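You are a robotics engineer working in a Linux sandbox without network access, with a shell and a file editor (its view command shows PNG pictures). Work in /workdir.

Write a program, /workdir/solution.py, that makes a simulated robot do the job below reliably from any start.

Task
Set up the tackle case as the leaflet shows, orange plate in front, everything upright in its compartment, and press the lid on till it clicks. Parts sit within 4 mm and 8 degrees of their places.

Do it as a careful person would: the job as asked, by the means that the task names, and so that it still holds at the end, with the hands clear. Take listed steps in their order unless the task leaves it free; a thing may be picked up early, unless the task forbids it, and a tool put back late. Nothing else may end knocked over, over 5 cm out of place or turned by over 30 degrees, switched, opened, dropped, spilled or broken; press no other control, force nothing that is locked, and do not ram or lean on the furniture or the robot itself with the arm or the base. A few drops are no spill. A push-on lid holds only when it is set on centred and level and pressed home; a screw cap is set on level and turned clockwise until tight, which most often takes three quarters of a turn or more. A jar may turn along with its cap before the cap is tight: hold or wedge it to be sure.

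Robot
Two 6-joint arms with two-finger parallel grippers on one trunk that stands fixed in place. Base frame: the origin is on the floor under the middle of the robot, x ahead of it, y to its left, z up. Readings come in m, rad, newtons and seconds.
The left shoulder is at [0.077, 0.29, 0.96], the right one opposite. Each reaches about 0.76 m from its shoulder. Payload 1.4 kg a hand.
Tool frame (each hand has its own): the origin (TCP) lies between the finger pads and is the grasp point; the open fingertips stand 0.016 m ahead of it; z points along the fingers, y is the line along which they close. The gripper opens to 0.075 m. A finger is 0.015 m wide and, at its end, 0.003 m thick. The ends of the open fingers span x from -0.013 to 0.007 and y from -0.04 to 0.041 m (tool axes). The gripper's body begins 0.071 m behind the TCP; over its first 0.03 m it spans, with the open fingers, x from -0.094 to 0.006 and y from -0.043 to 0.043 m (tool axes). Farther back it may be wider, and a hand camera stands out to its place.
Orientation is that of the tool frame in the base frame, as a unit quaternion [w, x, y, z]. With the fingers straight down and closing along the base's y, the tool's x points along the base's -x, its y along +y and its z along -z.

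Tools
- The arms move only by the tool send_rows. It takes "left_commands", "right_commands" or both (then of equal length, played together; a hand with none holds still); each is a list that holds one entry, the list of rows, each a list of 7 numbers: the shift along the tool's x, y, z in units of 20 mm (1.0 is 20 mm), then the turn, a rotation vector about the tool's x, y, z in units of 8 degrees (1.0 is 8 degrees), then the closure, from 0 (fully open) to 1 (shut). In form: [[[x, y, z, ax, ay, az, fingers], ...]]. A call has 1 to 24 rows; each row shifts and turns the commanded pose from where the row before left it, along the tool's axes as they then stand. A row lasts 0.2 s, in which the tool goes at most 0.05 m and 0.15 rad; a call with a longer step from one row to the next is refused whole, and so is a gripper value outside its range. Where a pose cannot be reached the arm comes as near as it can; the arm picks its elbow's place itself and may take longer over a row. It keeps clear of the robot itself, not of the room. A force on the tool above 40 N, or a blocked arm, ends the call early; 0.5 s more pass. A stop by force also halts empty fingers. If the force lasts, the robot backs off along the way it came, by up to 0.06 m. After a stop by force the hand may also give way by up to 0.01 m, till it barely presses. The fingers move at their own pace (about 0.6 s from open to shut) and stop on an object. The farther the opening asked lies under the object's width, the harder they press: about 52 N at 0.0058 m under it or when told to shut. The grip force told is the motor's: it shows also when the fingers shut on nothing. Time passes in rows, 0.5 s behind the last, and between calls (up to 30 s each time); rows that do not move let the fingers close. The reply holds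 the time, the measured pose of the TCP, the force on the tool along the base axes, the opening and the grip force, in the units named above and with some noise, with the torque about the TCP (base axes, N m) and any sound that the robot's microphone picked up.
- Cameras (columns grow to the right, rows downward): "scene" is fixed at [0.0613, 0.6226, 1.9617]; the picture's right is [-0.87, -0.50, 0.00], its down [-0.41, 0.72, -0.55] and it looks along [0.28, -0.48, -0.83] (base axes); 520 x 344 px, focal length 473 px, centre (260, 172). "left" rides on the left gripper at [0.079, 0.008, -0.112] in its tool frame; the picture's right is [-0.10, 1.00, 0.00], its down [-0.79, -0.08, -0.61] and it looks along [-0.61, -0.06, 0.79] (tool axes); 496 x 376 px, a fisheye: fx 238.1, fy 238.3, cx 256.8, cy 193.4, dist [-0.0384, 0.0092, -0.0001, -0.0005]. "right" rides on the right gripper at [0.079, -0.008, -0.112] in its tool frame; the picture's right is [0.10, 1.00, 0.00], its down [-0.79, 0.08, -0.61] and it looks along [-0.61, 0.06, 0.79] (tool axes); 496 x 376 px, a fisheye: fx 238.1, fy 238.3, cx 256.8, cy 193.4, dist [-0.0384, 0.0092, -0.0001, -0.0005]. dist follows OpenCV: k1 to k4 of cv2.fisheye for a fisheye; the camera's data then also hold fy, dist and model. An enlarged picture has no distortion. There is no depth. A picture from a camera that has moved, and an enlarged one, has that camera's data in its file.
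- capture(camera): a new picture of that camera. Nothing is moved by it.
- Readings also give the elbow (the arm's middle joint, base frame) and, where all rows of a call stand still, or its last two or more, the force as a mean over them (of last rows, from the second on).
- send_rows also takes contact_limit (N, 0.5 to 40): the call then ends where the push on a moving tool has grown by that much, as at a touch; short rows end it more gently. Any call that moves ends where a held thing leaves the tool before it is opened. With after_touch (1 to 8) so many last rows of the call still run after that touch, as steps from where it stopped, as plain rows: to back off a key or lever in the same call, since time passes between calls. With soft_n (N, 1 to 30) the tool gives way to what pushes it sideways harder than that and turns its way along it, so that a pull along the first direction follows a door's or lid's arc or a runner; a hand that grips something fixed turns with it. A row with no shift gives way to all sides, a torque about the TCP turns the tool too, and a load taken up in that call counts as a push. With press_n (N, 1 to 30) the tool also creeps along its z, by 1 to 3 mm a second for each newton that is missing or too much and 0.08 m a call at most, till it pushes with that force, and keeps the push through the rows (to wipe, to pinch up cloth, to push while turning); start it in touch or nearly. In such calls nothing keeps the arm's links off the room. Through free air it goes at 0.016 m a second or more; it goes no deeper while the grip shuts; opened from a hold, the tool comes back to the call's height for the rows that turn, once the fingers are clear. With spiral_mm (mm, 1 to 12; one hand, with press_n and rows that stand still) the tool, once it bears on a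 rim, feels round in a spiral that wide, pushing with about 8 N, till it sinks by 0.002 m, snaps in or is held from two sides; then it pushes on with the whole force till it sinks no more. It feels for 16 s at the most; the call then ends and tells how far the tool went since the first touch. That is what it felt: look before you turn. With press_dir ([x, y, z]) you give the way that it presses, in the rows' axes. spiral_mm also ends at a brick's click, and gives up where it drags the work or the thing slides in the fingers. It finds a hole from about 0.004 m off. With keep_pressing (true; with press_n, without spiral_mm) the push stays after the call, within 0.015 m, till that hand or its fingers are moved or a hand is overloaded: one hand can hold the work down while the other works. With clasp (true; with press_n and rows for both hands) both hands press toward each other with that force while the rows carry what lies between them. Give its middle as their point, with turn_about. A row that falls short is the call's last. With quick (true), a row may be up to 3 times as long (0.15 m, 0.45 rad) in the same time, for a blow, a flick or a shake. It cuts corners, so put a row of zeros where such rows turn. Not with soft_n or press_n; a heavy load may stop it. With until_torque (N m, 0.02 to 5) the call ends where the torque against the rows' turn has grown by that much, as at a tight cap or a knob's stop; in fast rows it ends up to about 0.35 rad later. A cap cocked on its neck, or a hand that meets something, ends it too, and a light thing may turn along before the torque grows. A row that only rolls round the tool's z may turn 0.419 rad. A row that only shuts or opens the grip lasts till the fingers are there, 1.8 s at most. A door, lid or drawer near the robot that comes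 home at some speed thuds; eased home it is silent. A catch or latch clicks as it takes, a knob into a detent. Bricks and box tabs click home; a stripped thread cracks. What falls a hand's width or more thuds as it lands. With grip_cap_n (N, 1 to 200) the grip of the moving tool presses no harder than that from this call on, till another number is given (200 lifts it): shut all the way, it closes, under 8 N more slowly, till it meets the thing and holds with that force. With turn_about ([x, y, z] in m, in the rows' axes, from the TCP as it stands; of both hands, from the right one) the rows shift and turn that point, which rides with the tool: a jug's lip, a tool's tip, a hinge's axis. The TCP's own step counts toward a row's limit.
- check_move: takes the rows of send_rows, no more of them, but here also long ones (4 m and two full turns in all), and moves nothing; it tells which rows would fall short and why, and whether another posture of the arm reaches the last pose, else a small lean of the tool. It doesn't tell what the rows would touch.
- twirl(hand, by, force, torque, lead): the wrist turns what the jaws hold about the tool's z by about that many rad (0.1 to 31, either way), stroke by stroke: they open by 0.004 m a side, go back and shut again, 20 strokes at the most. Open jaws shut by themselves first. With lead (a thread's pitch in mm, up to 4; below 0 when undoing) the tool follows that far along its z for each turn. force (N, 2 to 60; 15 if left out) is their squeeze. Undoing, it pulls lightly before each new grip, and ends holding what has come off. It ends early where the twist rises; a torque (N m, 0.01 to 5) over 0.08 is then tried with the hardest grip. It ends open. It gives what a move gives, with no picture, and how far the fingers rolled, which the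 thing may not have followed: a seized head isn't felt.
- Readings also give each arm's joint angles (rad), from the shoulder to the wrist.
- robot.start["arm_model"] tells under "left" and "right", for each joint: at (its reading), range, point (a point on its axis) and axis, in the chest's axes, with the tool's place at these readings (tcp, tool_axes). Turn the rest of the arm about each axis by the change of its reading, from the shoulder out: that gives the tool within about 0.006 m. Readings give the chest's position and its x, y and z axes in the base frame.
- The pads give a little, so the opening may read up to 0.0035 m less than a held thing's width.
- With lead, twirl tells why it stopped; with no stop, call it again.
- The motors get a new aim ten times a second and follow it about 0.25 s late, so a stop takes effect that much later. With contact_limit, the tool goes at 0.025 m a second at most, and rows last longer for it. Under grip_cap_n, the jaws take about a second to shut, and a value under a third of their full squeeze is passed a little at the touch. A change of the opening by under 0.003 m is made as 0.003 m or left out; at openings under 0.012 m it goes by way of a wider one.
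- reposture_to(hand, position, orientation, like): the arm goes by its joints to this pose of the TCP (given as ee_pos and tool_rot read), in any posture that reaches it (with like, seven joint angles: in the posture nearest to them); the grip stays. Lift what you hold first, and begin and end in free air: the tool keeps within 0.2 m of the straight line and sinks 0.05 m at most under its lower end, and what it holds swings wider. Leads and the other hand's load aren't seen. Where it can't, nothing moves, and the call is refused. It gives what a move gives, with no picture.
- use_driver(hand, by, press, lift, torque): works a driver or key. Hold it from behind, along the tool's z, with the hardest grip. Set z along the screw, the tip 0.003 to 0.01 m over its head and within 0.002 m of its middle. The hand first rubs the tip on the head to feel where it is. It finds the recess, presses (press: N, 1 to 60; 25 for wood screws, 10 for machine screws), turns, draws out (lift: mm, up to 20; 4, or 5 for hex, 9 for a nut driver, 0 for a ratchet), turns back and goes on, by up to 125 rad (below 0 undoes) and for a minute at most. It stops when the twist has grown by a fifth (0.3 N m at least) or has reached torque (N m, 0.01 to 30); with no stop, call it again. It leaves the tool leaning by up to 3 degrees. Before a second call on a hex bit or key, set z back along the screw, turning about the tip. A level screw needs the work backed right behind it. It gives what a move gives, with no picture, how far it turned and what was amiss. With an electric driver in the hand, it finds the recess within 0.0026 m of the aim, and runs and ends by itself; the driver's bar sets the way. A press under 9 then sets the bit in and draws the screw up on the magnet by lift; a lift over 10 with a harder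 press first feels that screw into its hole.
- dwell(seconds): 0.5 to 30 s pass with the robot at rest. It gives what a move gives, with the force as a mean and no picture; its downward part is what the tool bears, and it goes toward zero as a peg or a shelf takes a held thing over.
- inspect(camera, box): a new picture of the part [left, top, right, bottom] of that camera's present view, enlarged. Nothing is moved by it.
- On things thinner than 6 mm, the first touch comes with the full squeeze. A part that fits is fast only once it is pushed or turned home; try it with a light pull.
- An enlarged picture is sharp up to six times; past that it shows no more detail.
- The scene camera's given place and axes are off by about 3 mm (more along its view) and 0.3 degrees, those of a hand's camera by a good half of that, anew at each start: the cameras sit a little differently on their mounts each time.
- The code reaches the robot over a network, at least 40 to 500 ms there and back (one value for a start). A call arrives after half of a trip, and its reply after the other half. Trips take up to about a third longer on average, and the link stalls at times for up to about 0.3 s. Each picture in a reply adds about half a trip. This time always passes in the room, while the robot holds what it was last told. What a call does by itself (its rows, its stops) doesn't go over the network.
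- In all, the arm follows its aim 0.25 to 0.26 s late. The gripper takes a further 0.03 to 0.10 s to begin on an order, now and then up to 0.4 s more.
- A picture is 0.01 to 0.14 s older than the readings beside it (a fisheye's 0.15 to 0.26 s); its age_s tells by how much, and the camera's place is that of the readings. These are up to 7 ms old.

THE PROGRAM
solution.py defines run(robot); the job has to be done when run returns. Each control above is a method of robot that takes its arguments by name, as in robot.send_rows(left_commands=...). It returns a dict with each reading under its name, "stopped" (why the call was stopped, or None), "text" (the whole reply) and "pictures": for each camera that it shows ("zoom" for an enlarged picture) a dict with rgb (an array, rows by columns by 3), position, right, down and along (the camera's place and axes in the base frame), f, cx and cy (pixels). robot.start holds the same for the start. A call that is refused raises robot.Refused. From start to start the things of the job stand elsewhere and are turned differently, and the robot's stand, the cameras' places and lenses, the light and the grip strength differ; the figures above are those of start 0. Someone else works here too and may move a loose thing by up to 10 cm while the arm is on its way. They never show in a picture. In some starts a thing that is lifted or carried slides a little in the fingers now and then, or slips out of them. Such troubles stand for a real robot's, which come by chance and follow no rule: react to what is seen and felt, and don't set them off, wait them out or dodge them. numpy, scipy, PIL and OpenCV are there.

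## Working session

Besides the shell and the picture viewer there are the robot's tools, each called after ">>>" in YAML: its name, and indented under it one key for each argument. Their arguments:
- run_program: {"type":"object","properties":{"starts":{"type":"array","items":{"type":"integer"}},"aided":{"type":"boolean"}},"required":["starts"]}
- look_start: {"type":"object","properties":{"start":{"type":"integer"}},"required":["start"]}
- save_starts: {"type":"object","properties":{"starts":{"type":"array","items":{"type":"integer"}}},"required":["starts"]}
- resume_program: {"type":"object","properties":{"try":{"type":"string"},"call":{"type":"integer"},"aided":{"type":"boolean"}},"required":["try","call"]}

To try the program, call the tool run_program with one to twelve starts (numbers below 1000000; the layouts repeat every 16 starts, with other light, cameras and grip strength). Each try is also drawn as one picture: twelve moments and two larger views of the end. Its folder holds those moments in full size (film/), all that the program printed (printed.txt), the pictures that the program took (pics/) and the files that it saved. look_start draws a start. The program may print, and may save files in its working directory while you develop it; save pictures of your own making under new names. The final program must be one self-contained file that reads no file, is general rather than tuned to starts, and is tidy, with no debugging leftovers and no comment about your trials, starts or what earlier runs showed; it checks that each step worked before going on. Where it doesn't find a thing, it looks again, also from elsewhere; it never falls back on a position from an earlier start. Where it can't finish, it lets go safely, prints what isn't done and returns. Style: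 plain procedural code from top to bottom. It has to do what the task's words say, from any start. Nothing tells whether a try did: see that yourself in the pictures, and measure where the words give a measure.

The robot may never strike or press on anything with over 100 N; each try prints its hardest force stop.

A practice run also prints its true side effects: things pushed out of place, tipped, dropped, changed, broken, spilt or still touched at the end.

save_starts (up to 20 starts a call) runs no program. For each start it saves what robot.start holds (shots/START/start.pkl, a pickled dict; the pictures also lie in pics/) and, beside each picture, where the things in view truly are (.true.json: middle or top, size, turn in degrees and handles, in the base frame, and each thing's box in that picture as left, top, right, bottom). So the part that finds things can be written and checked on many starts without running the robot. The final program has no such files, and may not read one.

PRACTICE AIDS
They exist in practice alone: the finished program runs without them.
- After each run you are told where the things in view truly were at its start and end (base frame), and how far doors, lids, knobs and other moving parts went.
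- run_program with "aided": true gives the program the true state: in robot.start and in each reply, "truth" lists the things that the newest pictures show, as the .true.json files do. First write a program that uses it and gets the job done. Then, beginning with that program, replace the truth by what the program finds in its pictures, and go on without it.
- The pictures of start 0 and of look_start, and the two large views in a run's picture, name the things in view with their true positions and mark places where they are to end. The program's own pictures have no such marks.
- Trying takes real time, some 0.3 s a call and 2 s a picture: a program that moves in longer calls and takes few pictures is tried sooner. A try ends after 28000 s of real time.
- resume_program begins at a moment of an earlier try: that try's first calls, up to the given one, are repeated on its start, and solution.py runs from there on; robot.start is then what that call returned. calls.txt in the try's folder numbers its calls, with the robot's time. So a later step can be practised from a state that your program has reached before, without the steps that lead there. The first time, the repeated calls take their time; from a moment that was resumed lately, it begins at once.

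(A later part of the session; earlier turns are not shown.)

```bash
cd /workdir; cat src/b_cam.py
```

```text
# ---------------------------------------------------------------- shapes

def block(x, y, z):
    return grid(x, y, z).astype(float)


def turned(*profile):
    """Points of a round body, from (radius, height) pairs."""
    return np.array([[r * np.cos(a), r * np.sin(a), z] for r, z in profile for a in np.arange(0, 360, 15) * DEG])


def mirrored(heights, *profile):
    """Points of a prism that is symmetric about x, from (x, half width) pairs."""
    return np.array([[x, side * y, z] for x, y in profile for side in (-1, 1) for z in heights])


def footprint(half, z=0.001):
    """Points spread over a level box."""
    return grid(*[np.linspace(-h, h, int(2 * h / 0.012) + 2) for h in half], [z])


def hand_parts(width):
    """The hand as convex point sets in the tool frame: two lower fingers, two upper ones, body, camera."""
    lower = [(0.006, 0.016, 0.003), (-0.005, 0.016, 0.003), (0.007, -0.024, 0.010), (-0.045, -0.024, 0.010)]
    upper = lower[2:] + [(-0.094, -0.05, 0.022), (-0.094, -0.071, 0.022), (0.007, -0.071, 0.022)]
    parts = [np.array([[x, side * (width / 2 + y), z] for x, z, thick in profile for y in (0, thick)])
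             for profile in (lower, upper) for side in (-1, 1)]
    camera = [(0.101, -0.123), (0.088, -0.106), (0.084, -0.136), (0.0, -0.11), (0.0, -0.15)]
    return parts + [block([-0.094, 0.007], [-0.045, 0.045], [-0.17, -0.068]),
                    np.array([[x, y, z] for x, z in camera for y in (-0.02, 0.02)])]


RIM, WALL, ROW, SLOT_PITCH = 0.042, 0.003, 0.061, 0.0685
CASE_HALF = np.array([0.093, 0.14])


def rim_points():
    """Points along the top of the case's walls, the walls' directions there, and each point's wall."""
    long_walls = grid(ROW * np.arange(-1.5, 2), np.linspace(-0.132, 0.132, 45))
    across = grid(ROW * np.arange(-1, 2), np.linspace(-0.024, 0.024, 11)).sum(1)
    ends = grid([WALL / 2 - CASE_HALF[1], CASE_HALF[1] - WALL / 2], across)[:, ::-1]
    wall = np.repeat(np.arange(6), [45] * 4 + [33] * 2)
    return np.c_[np.vstack([long_walls, ends]), RIM - 0.0008 - 0.001 * np.isin(wall, (1, 2))], np.eye(3)[(wall < 4) * 1], wall


# ---------------------------------------------------------------- pictures

WOOD = np.array([5.13, 4.92, 4.57])


def pixels(lens, points):
    """Pixels of points in the camera's frame."""
    sideways, depth = points[..., :2], points[..., 2:]
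    if lens.get("model") != "fisheye":
        return [lens["cx"], lens["cy"]] + lens["f"] * sideways / np.maximum(depth, 1e-3)
    radius = norm(sideways, axis=-1, keepdims=True) + 1e-12
    angle = np.minimum(np.arctan2(radius, depth), 1.6)
    angle = angle * np.polyval([*lens["dist"][::-1], 1], angle ** 2)
    return [lens["cx"], lens["cy"]] + sideways / radius * angle * [lens["f"], lens["fy"]]


def project(view, points):
    return pixels(view.lens, apply(inv(view.pose), points))


def on_level(view, uv, height):
    """Where the rays through pixels meet a level plane."""
    lens = view.lens
    plane = (uv - [lens["cx"], lens["cy"]]) / [lens["f"], lens.get("fy", lens["f"])]
    if lens.get("model") == "fisheye":
        radius = angle = norm(plane, axis=-1, keepdims=True) + 1e-12
        for _ in range(4):
            angle = radius / np.polyval([*lens["dist"][::-1], 1], angle ** 2)
        plane = plane / radius * np.tan(np.minimum(angle, 1.5))
    rays = np.concatenate([plane, np.ones_like(plane[..., :1])], -1) @ view.pose[:3, :3].T
    return view.pose[:3, 3] + rays * (height - view.pose[2, 3]) / np.minimum(rays[..., 2:], -1e-3)


def sample(image, uv):
    uv = (uv - 0.5).astype(np.float32)
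    return cv2.remap(image, uv[..., 0], uv[..., 1], cv2.INTER_LINEAR, borderMode=cv2.BORDER_REPLICATE)


def cover(view, parts, margin=0):
    """Mask of the picture that convex point sets hide."""
    mask = np.zeros(view.rgb.shape[:2], np.uint8)
    for part in parts:
        edges = np.linspace(part[:, None], part[None], 5).reshape(-1, 3) if len(part) < 20 else part
        corners = np.clip(project(view, edges), -3000, 3000).astype(np.int32)
        cv2.fillConvexPoly(mask, cv2.convexHull(corners), 1)
    return cv2.dilate(mask, np.ones((2 * margin + 1,) * 2, np.uint8))


def snap(w, arm, target=None, radius=0.05):
    """A picture from a hand's camera; with a target point, an enlarged one of that radius around it."""
    if target is None:
        picture = w.robot.capture(camera=arm.hand)["pictures"][arm.hand]
    else:
        seen = apply(inv(eye_pose(w, arm)), target[None])[0]
        half = min(arm.lens["f"] * radius / norm(seen), 150)
        middle = np.clip(pixels(arm.lens, seen), half, np.array(arm.lens["rgb"].shape[1::-1]) - half)
        box = [int(v) for v in (*(middle - half), *(middle + half))]
        picture = w.robot.inspect(camera=arm.hand, box=box)["pictures"]["zoom"]
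    note_posture(w, arm, arm.q, camera_pose(picture) @ inv(arm.mount))
    view = SimpleNamespace(arm=arm, lens=picture, rgb=picture["rgb"], pose=eye_pose(w, arm), tints={})
    view.log = np.log(cv2.GaussianBlur(view.rgb.astype(np.float32), (0, 0), 0.6) + 4) - np.float32(arm.cast)
    in_the_way = []
    for each in w.arms:
        parts = hand_parts(each.width)[:5 if each is arm else 6]
        if each.held and target is None:
            parts += [apply(each.held.pose, shape) for _, shape in each.held.sort.parts if shape is not CLEAR_PLATE]
        parts = [apply(tool_pose(w, each), part) for part in parts]
        in_the_way += [part for part in parts if each is arm or apply(inv(view.pose), part)[:, 2].min() > 0.02]
    view.blind = cover(view, in_the_way, int(picture["f"] / 100))
    if target is None:
        v, u = np.indices(view.blind.shape)
        view.blind[np.hypot(u - picture["cx"], v - picture["cy"]) > 1.01 * picture["f"]] = 1
    view.case = cover(view, [apply(case_pose(w), block(*np.outer(CASE_HALF, [-1, 1]), [0, RIM]))], 2)
    view.blind[:2] = view.blind[-2:] = view.blind[:, :2] = view.blind[:, -2:] = 1
    return view


def tint(view, colour):
    """By how much each pixel passes as that colour; below zero it does not."""
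    if colour not in view.tints:
        red, green, blue = np.moveaxis(view.log, 2, 0)
        a, b = red - green, blue - green
        margins = {
            "red": lambda: [a - 0.68, b + 0.5],
            "pink": lambda: [2 * (a - 0.32), 0.78 - a, 2 * (b + 0.13), 2 * (0.3 - b), red - 4.4],
            "purple": lambda: [2 * (a - 0.06), b - 0.2],
            "blue": lambda: [2 * (-0.08 - a), b - 0.2],
            "teal": lambda: [-0.25 - a, b + 0.28, 0.28 - b],
            "green": lambda: [-0.17 - a, -0.27 - b],
            "yellow": lambda: [np.maximum(-0.62 - b, np.minimum(-0.3 - b, 3 * (0.1 - a))), 2 * (0.29 - 0.22 * b - a), a + 0.1],
            "orange": lambda: [2 * (a - 0.5), 2 * (a - 0.29 + 0.22 * b), -0.5 - b, red - 3.9],
            "black": lambda: [np.maximum(4.45 - red, np.minimum(4.85 - red, 2 * (b + 0.12)) - view.case),
                              2 * (0.33 - a), 2 * (a + 0.2), 2 * (0.24 - b)],
            "grey": lambda: [2 * (0.37 - np.abs(a - b)), 2 * (0.22 - np.abs(a)), red - 4.0],
            "wood": lambda: [a - 0.12, 0.34 - a, -0.22 - b, b + 0.6, red - 4.5],
        }
        view.tints[colour] = np.min(margins[colour](), 0)
    return view.tints[colour]


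def balance(w, arm):
    """Finds a camera's colour cast from the wooden table under it."""
    view = snap(w, arm)
    uv = project(view, grid(np.arange(0.38, 0.75, 0.01), np.arange(-0.55, 0.55, 0.01), [0]))[:, None]
    colours = sample(view.log, uv)[sample(view.blind, uv) == 0]
    arm.cast = np.median(colours[colours[:, 0] - colours[:, 2] > 0.3], 0) - WOOD


def table_edge(views):
    """How far ahead the table begins: there the colour along its plane turns warm and bright."""
    xs, steps = np.arange(0.2, 0.44, 0.003), []
    points = grid(xs, np.arange(-0.4, 0.41, 0.02), [0]).reshape(len(xs), -1, 3)
    for view in views:
        uv = project(view, points)
        warmth, seen = sample(view.log, uv) @ [2, 0, -1], sample(view.blind, uv) == 0
        steps.append(np.clip(warmth[3:] - warmth[:-3], -0.3, 0.3) * seen[3:] * seen[:-3])
    return xs[np.hstack(steps).sum(1).argmax() + 2]


def seat_camera(w, arm, views):
    """Finds how the camera sits on the hand, from where the open fingertips show in several pictures."""
    light = np.exp(np.median([view.log[..., 0] for view in views], 0))
    tips = np.array([[0.0052, side * (arm.width / 2 + 0.0018), 0.015] for side in (-1, 1)])
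    found = []
    for u, v in pixels(arm.lens, apply(inv(arm.mount), tips)).astype(int) - 12:
        window = light[v:v + 24, u:u + 24]
        dark, bright = np.percentile(window, 5), np.median(window[:4])
        finger = np.clip(2 * (bright - window) / max(bright - dark, 1) - 0.5, 0, 1)
        labels = ndimage.label(finger > 0.1)[0]
        finger *= labels == labels[-1, finger[-1].argmax()]
        rows = finger.sum(1) + 1e-6
        tip = finger * np.clip((14 - np.cumsum(rows)) / rows + 1, 0, 1)[:, None] + 1e-9
        found.append(np.array(ndimage.center_of_mass(tip))[::-1] + [u + 0.5, v + 0.5])

    def misses(state):
        seen = apply(inv(arm.mount @ nudge(state[:, arm.errors[MOUNT]])), tips)
        return (pixels(arm.lens, seen) - found).reshape(-1, 4)

    if np.abs(misses(w.state[None])).max() < 9:
        correct(w, misses, 0.3 ** 2 * np.eye(4))


def consensus(w, strength, reach, rates):
    """The unknowns, each of spread 1, that bring most points onto strong edges. Each point has a row of
    strengths from -reach to reach, and a row of rates at which the unknowns move it."""
    count, guesses = strength.shape[1], w.random.normal(size=(3000, 6))
    for stage in range(9):
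        blurred = ndimage.gaussian_filter1d(strength, max(count / 8 * 0.62 ** stage, 0.8), axis=1)
        blurred[:, [0, -1]] = 0
        index = np.clip(np.rint((guesses @ rates.T / reach + 1) * (count - 1) / 2).astype(int), 0, count - 1)
        score = blurred[np.arange(len(rates)), index].sum(1) * np.exp(-0.01 * (guesses ** 2).sum(1))
        best = guesses[np.argsort(-score)[:40]]
        a, b, c = best[w.random.integers(0, 40, (3, 600))]
        guesses = np.vstack([best, a + 0.6 * (b - c) + w.random.normal(size=a.shape) * 0.1 * 0.6 ** stage])
    return best[0]


# ---------------------------------------------------------------- the case as a calibration target

def rim_profiles(view, grey, T, reach):
    """Looks across each visible rim point for a bright stripe, with the case at T in the camera's frame.

    Returns the steps across (pixels), the stripe's strength there, how a nudge of the case moves each
    point across, and each point's wall.
    """
    points, along, wall = rim_points()
    uv = pixels(view.lens, apply(T, points))
    rates = np.stack([pixels(view.lens, apply(T, points + 1e-5 * e)) - uv for e in np.eye(3)], 1) / 1e-5
    normal = (rates * along[..., None]).sum(1)[:, ::-1] * [-1, 1]
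    normal /= norm(normal, axis=1, keepdims=True) + 1e-9
    rates = (rates * normal[:, None]).sum(2)
    half = np.maximum(np.abs((rates[:, :2] * along[:, 1::-1]).sum(1)) * WALL / 2, 0.7)[:, None]
    steps = np.arange(-reach, reach + 0.01, 0.25 if reach < 4 else 0.5)
    rise, fall = [sample(grey, uv[:, None] + normal[:, None] * (steps + side * (half - 0.7))[..., None])
                  - sample(grey, uv[:, None] + normal[:, None] * (steps + side * (half + 0.7))[..., None])
                  for side in (-1, 1)]
    seen = (sample(view.blind, uv[:, None])[:, 0] == 0) & (apply(T, points)[:, 2] > 0.02)
    return steps, rise[seen], fall[seen], np.c_[rates, np.cross(points, rates)][seen], wall[seen]


def fit_rim(w, view, T, spread):
    """Fits the rim of the case to a picture, from pose T in the camera's frame with that covariance.

    Returns the pose, its information matrix, and the share of each wall that agrees (nan: not in view).
    """
    grey = cv2.GaussianBlur(np.log(view.rgb[..., 1:].mean(2, dtype=np.float32) + 10), (0, 0), 0.6)
    root, J = np.linalg.cholesky(spread), rim_profiles(view, grey, T, 1)[3]
    if len(J) < 40:
        return T, np.zeros((6, 6)), np.full(6, np.nan)
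    reach = int(np.clip(2.5 * np.percentile(norm(J @ root, axis=1), 80), 5, 60))
    steps, rise, fall, J, _ = rim_profiles(view, grey, T, reach)
    stripe = np.clip(rise + fall + np.minimum(rise, fall), 0, 0.3)
    prior, start, T = inv(spread), T, T @ nudge(root @ consensus(w, stripe, reach, J @ root))
    for reach in (3.5, 2.5, 2, 1.5, 1.5):
        steps, rise, fall, J, wall = rim_profiles(view, grey, T, reach)
        peak = np.clip((rise + fall).argmax(1), 1, len(steps) - 2)
        left, top, right = np.take_along_axis(rise + fall, peak[:, None] + [-1, 0, 1], 1).T
        miss = steps[peak] + np.clip((left - right) / np.minimum(left - 2 * top + right, -1e-9), -2, 2) / 8
        trust = np.clip(top / 0.15, 0, 1) ** 2 * (np.abs(steps[peak]) < reach - 0.3)
        step = np.zeros(6)
        for _ in range(5):
            weight = 4 * trust / (1 + ((miss - J @ step) / 0.4) ** 2)
            information = J.T @ (J * weight[:, None])
            step = np.linalg.solve(information + prior, J.T @ (weight * miss) - prior @ offset(inv(start) @ T))
        T = T @ nudge(step)
    agrees = (np.abs(miss - J @ step) < 0.7) & (trust > 0.2)
    return T, information, np.array([agrees[wall == k].mean() if (wall == k).sum() > 9 else np.nan for k in range(6)])


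def best_row(w, view, fit):
    """The rows look alike, so a fit from afar is tried a row to each side as well."""
    spread = np.diag(np.repeat([0.004, 0.01], 3)) ** 2
    fits = [fit] + [fit_rim(w, view, fit[0] @ pose([shift, 0, 0]), spread) for shift in (-ROW, ROW)]
    return max(fits, key=lambda fit: np.nansum(fit[2]))


def case_misses(w, arm, T):
    """How far the case lies from pose T in the camera's frame, as a function of the filter's state."""
    return lambda state: offset(inv(eye_pose(w, arm, state) @ T) @ case_pose(w, state))


def rim_holds(shares):
    """Whether a fit is borne out by enough walls to pin the case down."""
    seen = ~np.isnan(shares)
    return seen[:4].sum() > 1 and seen[4:].any() and shares[seen].min() > 0.25 and shares[seen].mean() > 0.65


def absorb(w, view, T, information):
    """Corrects the arm's errors and the case's place from the case's pose T in the camera's frame."""
    noise = 1.5 * inv(information + np.eye(6)) + np.diag(np.repeat([0.0001, 0.0003], 3)) ** 2
    miss, H = slopes(case_misses(w, view.arm, T), w.state)
    if miss @ np.linalg.solve(H @ w.spread @ H.T + noise, miss) > 40:
        loosen_case(w, 0.01, 0.05)
    correct(w, case_misses(w, view.arm, T), noise)
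    view.pose = eye_pose(w, view.arm)


def track_case(w, view):
    """Looks for the case where it is expected. Tells whether it is there."""
    T = inv(view.pose) @ case_pose(w)
    H = slopes(case_misses(w, view.arm, T), w.state)[1]
    spread = 2 * H @ w.spread @ H.T + np.diag(np.repeat([0.0015, 0.003], 3)) ** 2
    fit = fit_rim(w, view, T, spread)
    T, information, shares = best_row(w, view, fit) if spread[0, 0] > 0.01 ** 2 else fit
    if rim_holds(shares):
        absorb(w, view, T, information)
    return rim_holds(shares)


def spot_case(w, view):
    """Looks for the case anywhere in a picture: a grey oblong with the right rim. Tells whether it is there."""
    cell = 0.006
    xs, ys = np.arange(0.2, 0.95, cell), np.arange(-0.6, 0.6, cell)
    uv = project(view, grid(xs, ys, [0.03]).reshape(len(xs), len(ys), 3))
    grey = np.where(sample(view.blind, uv) > 0, 0, np.where(sample(tint(view, "grey"), uv) > 0, 1, -1))
    span, yaws, scores = np.arange(-32, 33) * cell, w.state[CASE_STATE][2] + np.arange(-90, 90, 7.5) * DEG, []
    for yaw in yaws:
        beyond = (np.abs(grid(span, span) @ about(2, yaw)[:2, :2]) - CASE_HALF - 0.005).max(1)
        pattern = np.select([beyond < 0, beyond < 0.03], [1.0, -1.0]).reshape(65, 65)
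        scores.append(cv2.filter2D(grey.astype(np.float32), -1, pattern, borderType=cv2.BORDER_CONSTANT))
    scores, fits = np.array(scores), []
    for _ in range(3):
        k, i, j = np.unravel_index(scores.argmax(), scores.shape)
        scores[:, max(i - 20, 0):i + 20, max(j - 20, 0):j + 20] = -np.inf
        for along in (0, -0.02, 0.02):
            guess = inv(view.pose) @ flat(xs[i], ys[j], yaws[k]) @ pose([along, 0, 0])
            fits.append(fit_rim(w, view, guess, np.diag([0.01, 0.012, 0.01, 0.04, 0.04, 0.07]) ** 2))
        good = [fit for fit in fits if rim_holds(fit[2]) and np.sum(fit[2] > 0.5) >= 5]
        if good:
            T, information, _ = best_row(w, view, max(good, key=lambda fit: np.nansum(fit[2])))
            w.state[CASE_STATE] = *(view.pose @ T)[:2, 3], heading(view.pose @ T)
            loosen_case(w, 0.1, 1)
            absorb(w, view, T, information)
            return True
    return False
```

```bash
cd /workdir; cat src/c_things.py
```

```text
# ---------------------------------------------------------------- things

POT = turned((0.0184, 0), (0.0193, 0.016), (0.0195, 0.0226), (0.0179, 0.024))
SPOOL = turned((0.0229, 0.0172), (0.0229, 0.0185), (0.0224, 0.019))
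BOBBER = turned((0.0135, 0.0139), (0.0125, 0.0237), (0.0066, 0.029))
BOBBER_FOOT, BOBBER_STEM = turned((0.0085, 0), (0.0125, 0.0042), (0.0135, 0.0139)), turned((0.0018, 0.035))
WEIGHT = turned((0.0118, 0), (0.013, 0.003), (0.0127, 0.008), (0.0113, 0.015), (0.0075, 0.021), (0.004, 0.0246))
LURE = mirrored((0.001, 0.014), (-0.0228, 0.0036), (-0.003, 0.0096), (0.0188, 0.0105), (0.0345, 0.0056), (0.0378, 0.0015))
TAIL = mirrored((0.006, 0.0094), (-0.038, 0.0095), (-0.023, 0.0033))
DIVIDER = np.vstack([block([-0.027, 0.027], [-0.001, 0.001], [0]), block([-0.0285, 0.0285], [-0.001, 0.001], [0.003, 0.036])])
RACKED_DIVIDER = block([-0.0285, 0.0285], [-0.001, 0.001], [0.012, 0.036])
HANDLE = block([-0.0395, 0.0395], [-0.0063, 0.0063], [0.0125, 0.0345])
PLATE = grid([-CASE_HALF[0] - 0.002], np.linspace(-0.028, 0.028, 8), np.linspace(0.014, 0.026, 4))
LID_HALF, LID_TOP = np.array([0.1432, 0.0949]), 0.012
CLEAR_PLATE = block(*np.outer(LID_HALF, [-1, 1]), [0, LID_TOP])
RACK_FLOOR, RACK_TOP, CASE_FLOOR = 0.008, 0.02, 0.004


def kind(name, parts, half, height, grip_height, symmetry=0.0, level=0.0):
    """A sort of thing: its coloured convex parts, half its footprint, its height, where it is gripped, the
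    turn after which it looks the same (0 if round), and the height at which it stands before it is packed."""
    half = np.broadcast_to(half, 2)
    sort = SimpleNamespace(name=name, parts=parts, half=half, extent=LID_HALF if name == "lid" else half,
                           height=height, grip_height=grip_height, symmetry=symmetry, level=level,
                           thinnest=max(2 * half[1] - 0.007, 0.0007), rightings=[])
    sort.upright = sort
    return sort


def fallen(name, axis, tilt, pivot, tilts, yaw=0, more_parts=(), unseen=np.zeros((0, 3))):
    """A sort of thing as it lies after a fall, turned by yaw and tilted about an axis (degrees). It is gripped at the
    pivot, a point of the upright thing. Its rightings are the poses, at lesser tilts, in which it may be let go."""
    parts = [*KINDS[name].parts, *more_parts]
    body = np.vstack([unseen, *[shape for _, shape in parts]])

    def resting(tilt):
        T = pose([0, 0, 0], about(axis, tilt * DEG) @ about(2, yaw * DEG)) @ pose(np.negative(pivot))
        return raised(T, -apply(T, body)[:, 2].min())

    rest, points = resting(tilt), apply(resting(tilt), body)
    sort = kind(f"{name} at {tilt}, {yaw}", [(colour, apply(rest, shape)) for colour, shape in parts],
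                np.abs(points[:, :2]).max(0), points[:, 2].max(), max((rest @ pose(pivot))[2, 3], 0.0115),
                0 if tilt == 180 else 2 * np.pi)
    sort.upright, sort.rest, sort.rightings = KINDS[name], rest, [resting(each) @ inv(rest) for each in tilts]
    return sort


KINDS = {each.name: each for each in (
    kind("gold lure", [("yellow", LURE), ("red", TAIL)], (0.0385, 0.011), 0.016, 0.013, 2 * np.pi),
    kind("teal lure", [("teal", LURE), ("red", TAIL)], (0.0385, 0.011), 0.016, 0.013, 2 * np.pi),
    kind("green pot", [("green", POT)], 0.0195, 0.024, 0.019),
    kind("black pot", [("black", POT)], 0.0195, 0.024, 0.019),
    kind("spool", [("blue", SPOOL)], 0.023, 0.019, 0.016),
    kind("red bobber", [("red", BOBBER)], 0.0135, 0.035, 0.016),
    kind("yellow bobber", [("yellow", BOBBER)], 0.0135, 0.035, 0.016),
    kind("pink weight", [("pink", WEIGHT)], 0.013, 0.03, 0.013),
    kind("purple weight", [("purple", WEIGHT)], 0.013, 0.03, 0.013),
    kind("divider", [("orange", DIVIDER)], (0.0285, 0.001), 0.036, 0.028, np.pi, RACK_FLOOR),
    kind("lid", [("orange", HANDLE), ("grey", CLEAR_PLATE)], (0.0405, 0.007), 0.035, 0.026, np.pi))}
DIVIDERS, LID = KINDS["divider"], KINDS["lid"]
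FLAT_DIVIDER = fallen("divider", 1, 90, [0, 0, 0.018], [0], 90)
CROSSWISE_DIVIDER = fallen("divider", 0, 90, [0, 0, 0.018], [90])
FALLEN = [FLAT_DIVIDER] + [fallen(name, 0, 90, [0.004, 0.005, 0.0075], [30, 37]) for name in ("gold lure", "teal lure")]
FALLEN += [fallen(name, 1, tilt, [0, 0, height], tilts) for name in ("green pot", "black pot")
           for tilt, height, tilts in ((85, 0.015, [0, 12, 24]), (180, 0.011, [85, 97]))]
FALLEN += [fallen(name, 1, tilt, [0, 0, 0.0139], tilts, 0, [("grey", BOBBER_FOOT)], BOBBER_STEM)
           for name in ("red bobber", "yellow bobber") for tilt, tilts in ((84, [0, 8, 16]), (135, [84]))]
FALLEN += [fallen(name, 1, 116, [0, 0, 0.009], [20, 28, 36]) for name in ("pink weight", "purple weight")]


def place(name, x, y, yaw=0.0, z=CASE_FLOOR):
    """A place in the case, and whether its part is there."""
    return SimpleNamespace(sort=KINDS[name], pose=flat(x, y, yaw, z), filled=False)


def leaflet():
    """The places that the leaflet shows, in its order."""
    outer, inner = 0.1033, 0.0343
    return [place("divider", ROW, 0), place("divider", 0, SLOT_PITCH), place("divider", 0, -SLOT_PITCH),
            place("divider", -ROW, SLOT_PITCH), place("divider", -ROW, 0), place("divider", -ROW, -SLOT_PITCH),
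            place("gold lure", ROW, 0.069, -np.pi / 2), place("teal lure", ROW, -0.069, -np.pi / 2),
            place("green pot", 0, outer), place("spool", 0, 0.032),
            place("spool", 0, -0.032), place("black pot", 0, -outer),
            place("red bobber", -ROW, outer), place("yellow bobber", -ROW, inner),
            place("pink weight", -ROW, -inner), place("purple weight", -ROW, -outer),
            place("lid", 0, 0, np.pi / 2, 0.034)]


def silhouette(view, points):
    """The corners of a convex point set that make its outline in a picture, in order."""
    seen = apply(inv(view.pose), points)
    plane = (seen[:, :2] / np.maximum(seen[:, 2:], 1e-3)).astype(np.float32)
    return points[cv2.convexHull(plane, returnPoints=False)[:, 0]]


def outline(view, points):
    """Points spread along a silhouette, their pixels, and the outward normals there."""
    ring = silhouette(view, points)
    sides = np.roll(ring, -1, 0) - ring
    lengths = norm(project(view, ring + sides) - project(view, ring), axis=1)
    counts = np.ceil(lengths / max(lengths.sum() / 70, 1) + 1e-6).astype(int)
    side = np.repeat(np.arange(len(ring)), counts)
    points = ring[side] + sides[side] * np.concatenate([(np.arange(n) + 0.5) / n for n in counts])[:, None]
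    uv = project(view, points)
    normal = (project(view, points + 0.01 * sides[side]) - uv)[:, ::-1] * [1, -1]
    return points, uv, normal / (norm(normal, axis=1, keepdims=True) + 1e-12)


def compartment(w, points):
    """A number for the compartment in which each point of the case frame lies; 0 outside the case."""
    row = np.rint(points[:, 0] / ROW)
    number = 10 * (row + 2)
    for x, y in [each.pose[:2, 3] for each in w.places if each.filled and each.sort is DIVIDERS]:
        number += (row == round(x / ROW)) & (points[:, 1] > y)
    return number * (np.abs(points[:, :2]) < CASE_HALF).all(1)


def behind_wall(w, view, points):
    """Which points the walls and dividers of the case hide from the camera."""
    eye, points = apply(inv(case_pose(w)), view.pose[None, :3, 3])[0], apply(inv(case_pose(w)), points)
    at_rim = points + (eye - points) * np.clip((RIM + 0.002 - points[:, 2:]) / max(eye[2] - points[:, 2].min(), 1e-3), 0, 1)
    return compartment(w, points) != compartment(w, at_rim)


def in_sight(w, view, parts, T, shape, points):
    """Which points of one part of a thing at pose T are hidden neither by the hands, the walls nor its other parts."""
    others = [apply(T, other) for _, other in parts if other is not shape and other is not CLEAR_PLATE]
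    hidden = view.blind | cover(view, others, 1) if others else view.blind
    return (sample(hidden, project(view, points)[:, None])[:, 0] == 0) & ~behind_wall(w, view, points)


def edge_profiles(w, view, parts, T, steps, fine):
    """Looks across the outline of a thing at pose T for the place where its colour ends; if fine, for any
    sharp step, as sheen takes the colour from the very edge.

    Returns the edge's strength at those steps (pixels) across each visible point, how a nudge of
    the thing moves each point, and the share of the outline that is in view.
    """
    found, half = [], max(2 * (steps[1] - steps[0]), 1)
    for colour, shape in parts:
        points, uv, normal = outline(view, apply(T, shape))
        seen = in_sight(w, view, parts, T, shape, points)
        rates = np.stack([((project(view, points + 1e-5 * e) - uv) * normal).sum(1) for e in T[:3, :3].T], 1) / 1e-5
        inner, middle, outer = [uv[:, None] + normal[:, None] * (steps + shift)[:, None] for shift in (-half, 0, half)]
        drop = np.tanh(4 * sample(tint(view, colour), inner)) - np.tanh(4 * sample(tint(view, colour), outer))
        if fine:
            drop = 0.2 * drop + np.tanh(2 * norm(sample(view.log, inner) - sample(view.log, outer), axis=2))
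        drop = np.maximum(drop, 0) * (sample(view.blind, middle) == 0)
        found.append(np.c_[drop, rates, np.cross(apply(inv(T), points), rates), seen])
    found = np.vstack(found)
    seen = found[:, -1] > 0
    return found[seen, :-7], found[seen, -7:-1], seen.mean()


def fit_outline(w, view, parts, T, spread):
    """Fits a thing's coloured parts to a picture, from pose T with that spread (shifts and turns, its own axes).

    Returns the pose, the share of the visible outline that agrees, and the share that is in view.
    """
    scale = view.lens["f"] / norm(T[:3, 3] - view.pose[:3, 3])
    first, last = float(np.clip(2.5 * scale * max(spread[:3]), 4, 60)), max(2.0, 0.001 * scale)
    prior, start = np.diag(1 / (np.array(spread) + 1e-5) ** 2), T
    for reach, fine in ((first, False), (0.6 * first, False), (3.5 * last, True), (last, True), (last, True)):
        steps = np.linspace(-reach, reach, 49)
        drop, J, in_view = edge_profiles(w, view, parts, T, steps, fine)
        if fine and reach > last:
            root = np.minimum(spread, np.repeat([0.0015, 0.06], 3))
            T = T @ nudge(root * consensus(w, np.minimum(drop, 0.6), reach, J * root))
            continue
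        peak = np.argmax(drop * (1 - 0.5 * (steps / reach) ** 2), 1)
        weight = drop ** 2 * (np.abs(steps - steps[peak][:, None]) <= max(reach / 12, 1)) + 1e-9
        miss, trust = weight @ steps / weight.sum(1), np.clip(drop[np.arange(len(J)), peak] / 0.4, 0, 1) ** 2
        step = np.zeros(6)
        for _ in range(4):
            weight = trust / (1 + ((miss - J @ step) / (0.3 * reach)) ** 2) / (0.6 * reach) ** 2
            step = np.linalg.solve(J.T @ (J * weight[:, None]) + prior, J.T @ (weight * miss) - prior @ offset(inv(start) @ T))
        T = T @ nudge(step)
    agrees = (np.abs(miss - J @ step) < 0.6 + 0.0003 * scale) & (trust > 0.2)
    return T, agrees.sum() / max(len(agrees), 1), in_view


def blob_shape(moments):
    """Middle and covariance of a patch of pixels."""
    area = moments["m00"] + 1e-9
    spread = np.array([[moments["mu20"], moments["mu11"]], [moments["mu11"], moments["mu02"]]]) / area
    return np.array([moments["m10"], moments["m01"]]) / area, spread + 0.5 * np.eye(2)


def guess_poses(view, sort, shape, middle, spread, level):
    """Poses of a thing whose main part, of that shape, would make such a patch; the likeliest first."""
    point = on_level(view, middle, level + (shape[:, 2].min() + shape[:, 2].max()) / 2)
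    guesses = []
    for yaw in np.arange(0, sort.symmetry or 0.01, 7.5 * DEG):
        T = flat(*(point - about(2, yaw) @ shape.mean(0))[:2], yaw, level)
        model = blob_shape(cv2.moments(project(view, silhouette(view, apply(T, shape))).astype(np.float32)))
        guesses.append((norm(np.log(np.linalg.eigvals(inv(model[1]) @ spread).real)), yaw, T))
    guesses.sort(key=lambda guess: guess[0])
    opposite = [guess for guess in guesses if abs(wrap(guess[1] - guesses[0][1])) > 150 * DEG]
    chosen = guesses[:1] + opposite[:1]
    if sort.rightings and not sort.upright.symmetry:
        chosen = sorted(guesses, key=lambda guess: guess[1])[::6]
    return [T for unlike, _, T in chosen if unlike < 1.2]


def filled(w, view, parts, T):
    """The least share of a part's visible inside that has the part's colour."""
    shares = []
    for colour, shape in parts:
        ring = outline(view, apply(T, shape))[0]
        inside = np.linspace(ring, ring.mean(0), 6)[1:-1].reshape(-1, 3)
        uv, seen = project(view, inside)[:, None], in_sight(w, view, parts, T, shape, inside)
        shares.append(np.mean(sample(tint(view, colour), uv)[seen] > 0) if seen.any() else 0.5)
    return min(shares[0], 0.4 + min(shares))


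def in_case(w, T, margin=0.0):
    return bool((np.abs((inv(case_pose(w)) @ T)[:3, 3]) < np.r_[CASE_HALF + margin, 0.08]).all())


def loose(w, sort):
    return [thing for thing in w.things if thing.sort.upright is sort]


def within(sort, T, point, margin):
    return bool((np.abs(apply(inv(T), point[None])[0, :2]) < sort.half + margin).all())


def share_of(view, colour, points):
    """The share of the visible points that has a colour; nan if most are hidden."""
    uv = project(view, points)[:, None]
    seen = sample(view.blind, uv) == 0
    return np.mean(sample(tint(view, colour), uv)[seen] > 0) if seen.mean() > 0.5 else np.nan


def near_enough(view, point):
    return norm(point - view.pose[:3, 3]) < 2.6 * view.pose[2, 3] + 0.05


def lid_poses(view, middle):
    """The pose of the lid, if the orange patch at that pixel is its handle: the clear plate greys the wood around."""
    poses = flat(*on_level(view, middle, HANDLE[:, 2].mean())[:2], np.arange(0, 180, 5) * DEG)
    points = footprint(LID_HALF - 0.01, LID_TOP)
    shares = np.nan_to_num([share_of(view, "grey", apply(T, points[np.abs(points[:, 1]) > 0.03])) for T in poses])
    return [poses[ndimage.uniform_filter1d(shares, 5, mode="wrap").argmax()]] if shares.max() > 0.6 else []


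def patches(w, view, colour):
    """The middle and the spread of each patch of a colour that lies over the table, near enough to make out."""
    mask = ((tint(view, colour) > 0) & (view.blind == 0)).astype(np.uint8)
    if colour == "orange" and not all(each.filled for each in w.places[:6]):
        known = [PLATE] + [apply(each.pose, DIVIDER) for each in w.places[:6] if each.filled]
        mask &= 1 - cover(view, [apply(case_pose(w), points) for points in known], int(view.lens["f"] / 80))
    _, labels, boxes, _ = cv2.connectedComponentsWithStats(mask)
    for label in np.flatnonzero(boxes[1:, 4] > 20) + 1:
        hull = cv2.convexHull(np.argwhere(labels == label)[:, ::-1].astype(np.float32) + 0.5)
        middle, spread = blob_shape(cv2.moments(hull))
        point = on_level(view, middle, 0.015)
        if w.edge < point[0] < 0.86 and abs(point[1]) < 0.8 and near_enough(view, point):
            yield middle, spread


def sightings(w, view, sort, parts, guesses, least):
    """Those guesses of a thing's pose that the picture bears out, refined."""
    found = []
    for T in guesses:
        T, agrees, in_view = fit_outline(w, view, parts, T, leeway(sort, T, 0.005 if sort is LID else 0.003))
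        merit = agrees * filled(w, view, parts, T)
        if agrees > 0.6 and in_view > 0.45 and merit > least:
            doubt = norm(T[:3, 3] - view.pose[:3, 3]) ** 2 / (view.pose[2, 3] * view.lens["f"] * (agrees * in_view) ** 2)
            found.append(SimpleNamespace(sort=sort, pose=T, doubt=doubt, merit=merit))
    return found


def spot(w, view, sort):
    """Sightings of things of a sort that stand on the table or in the case. Once anything has fallen, also of those
    that lie; and of the lid on the packed case."""
    parts = [("orange", RACKED_DIVIDER)] if sort is DIVIDERS else sort.parts
    colour, shape = parts[0]
    least, found = 0.72 if colour == "black" else 0.42, []
    for middle, spread in patches(w, view, colour):
        point, higher = pose(on_level(view, middle, 0.015)), on_level(view, middle, HANDLE[:, 2].mean())
        if sort is DIVIDERS and any(within(LID, lid.pose, higher, 0.012) for lid in loose(w, LID)):
            continue
        guesses = guess_poses(view, sort, shape, middle, spread, CASE_FLOOR if in_case(w, point) else sort.level)
        if colour == "orange":
            lids = lid_poses(view, middle)
            guesses = [] if in_case(w, point, 0.025) else lids if sort is LID else [] if lids else guesses
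        here = sightings(w, view, sort, parts, guesses, least)
        if sort is LID and not here and in_case(w, point, 0.15) and all(each.filled for each in w.places[:-1]):
            level = RIM - 0.002 if in_case(w, pose(on_level(view, middle, 0.06))) else 0.025
            here = sightings(w, view, sort, parts[:1], guess_poses(view, sort, shape, middle, spread, level), 0.7)
        if w.upset and not (view.lens.get("model") == "fisheye" and any(seen.merit > 0.8 for seen in here)):
            racked = any(within(DIVIDERS, cell, point[:3, 3], 0.018) for cell in w.rack)
            levels = [CASE_FLOOR, RIM][:1 + (sort is DIVIDERS)] if in_case(w, point) else [RACK_TOP * racked]
            for lying, level in product([each for each in FALLEN if each.upright is sort], levels):
                guesses = guess_poses(view, lying, lying.parts[0][1], middle, spread, level)
                here += sightings(w, view, lying, lying.parts, guesses, max(least, 0.55))
        found += sorted(here, key=lambda seen: -seen.merit)[:1]
    return found


def leeway(sort, T, shift):
    """The spread of a thing within about that much of T: level, unless something holds it up."""
    turn = shift * (sort.symmetry > 0) * (80 if sort.rightings else 30)
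    return [shift, shift, 0.008, 0.1, 0.1, turn] if T[2, 3] > sort.level + 0.008 else [shift, shift, 0.001, 0, 0, turn]


def overlap(a, b):
    return within(a.sort, a.pose, b.pose[:3, 3], 0.008) or within(b.sort, b.pose, a.pose[:3, 3], 0.008)


def weight_of(seen):
    """How well a sighting explains its spot: a thing of two colours counts double."""
    return seen.merit * len(seen.sort.upright.parts)


def notice(w, view):
    """Brings the list of loose things up to date with a picture."""
    w.things = [thing for thing in w.things if not (near_enough(view, thing.pose[:3, 3]) and share_of(
        view, "wood", apply(thing.pose, footprint(0.6 * thing.sort.half, thing.sort.height / 3))) > 0.8)]
    settled = [SimpleNamespace(sort=each.sort, pose=case_pose(w) @ each.pose) for each in w.places if each.filled]
    waiting = {each.sort.name for each in w.places if not each.filled}
    found = [seen for sort in KINDS.values() if sort.name in waiting for seen in spot(w, view, sort)]
    for seen in sorted(found, key=weight_of, reverse=True):
        if any(overlap(seen, other) for other in settled):
            continue
        settled.append(seen)
        known = [thing for thing in w.things if overlap(seen, thing)]
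        if not known:
            w.things.append(seen)
        elif seen.doubt < known[0].doubt and (seen.sort.upright is known[0].sort.upright or weight_of(seen) > weight_of(known[0])):
            vars(known[0]).update(vars(seen))
    handles = [thing for thing in w.things if thing.sort is LID]
    w.things = [thing for thing in w.things if thing.sort.upright.name in waiting
                and not (thing.sort is DIVIDERS and any(overlap(thing, lid) for lid in handles))]
    racked = [thing.pose for thing in w.things if thing.sort is DIVIDERS]
    for T in racked:
        in_a_row = sum(norm(gap(T, other)[:2]) < 0.05 for other in racked) > 1
        if in_a_row and not any(within(DIVIDERS, cell, T[:3, 3], 0.018) for cell in w.rack):
            w.rack.append(T)
```

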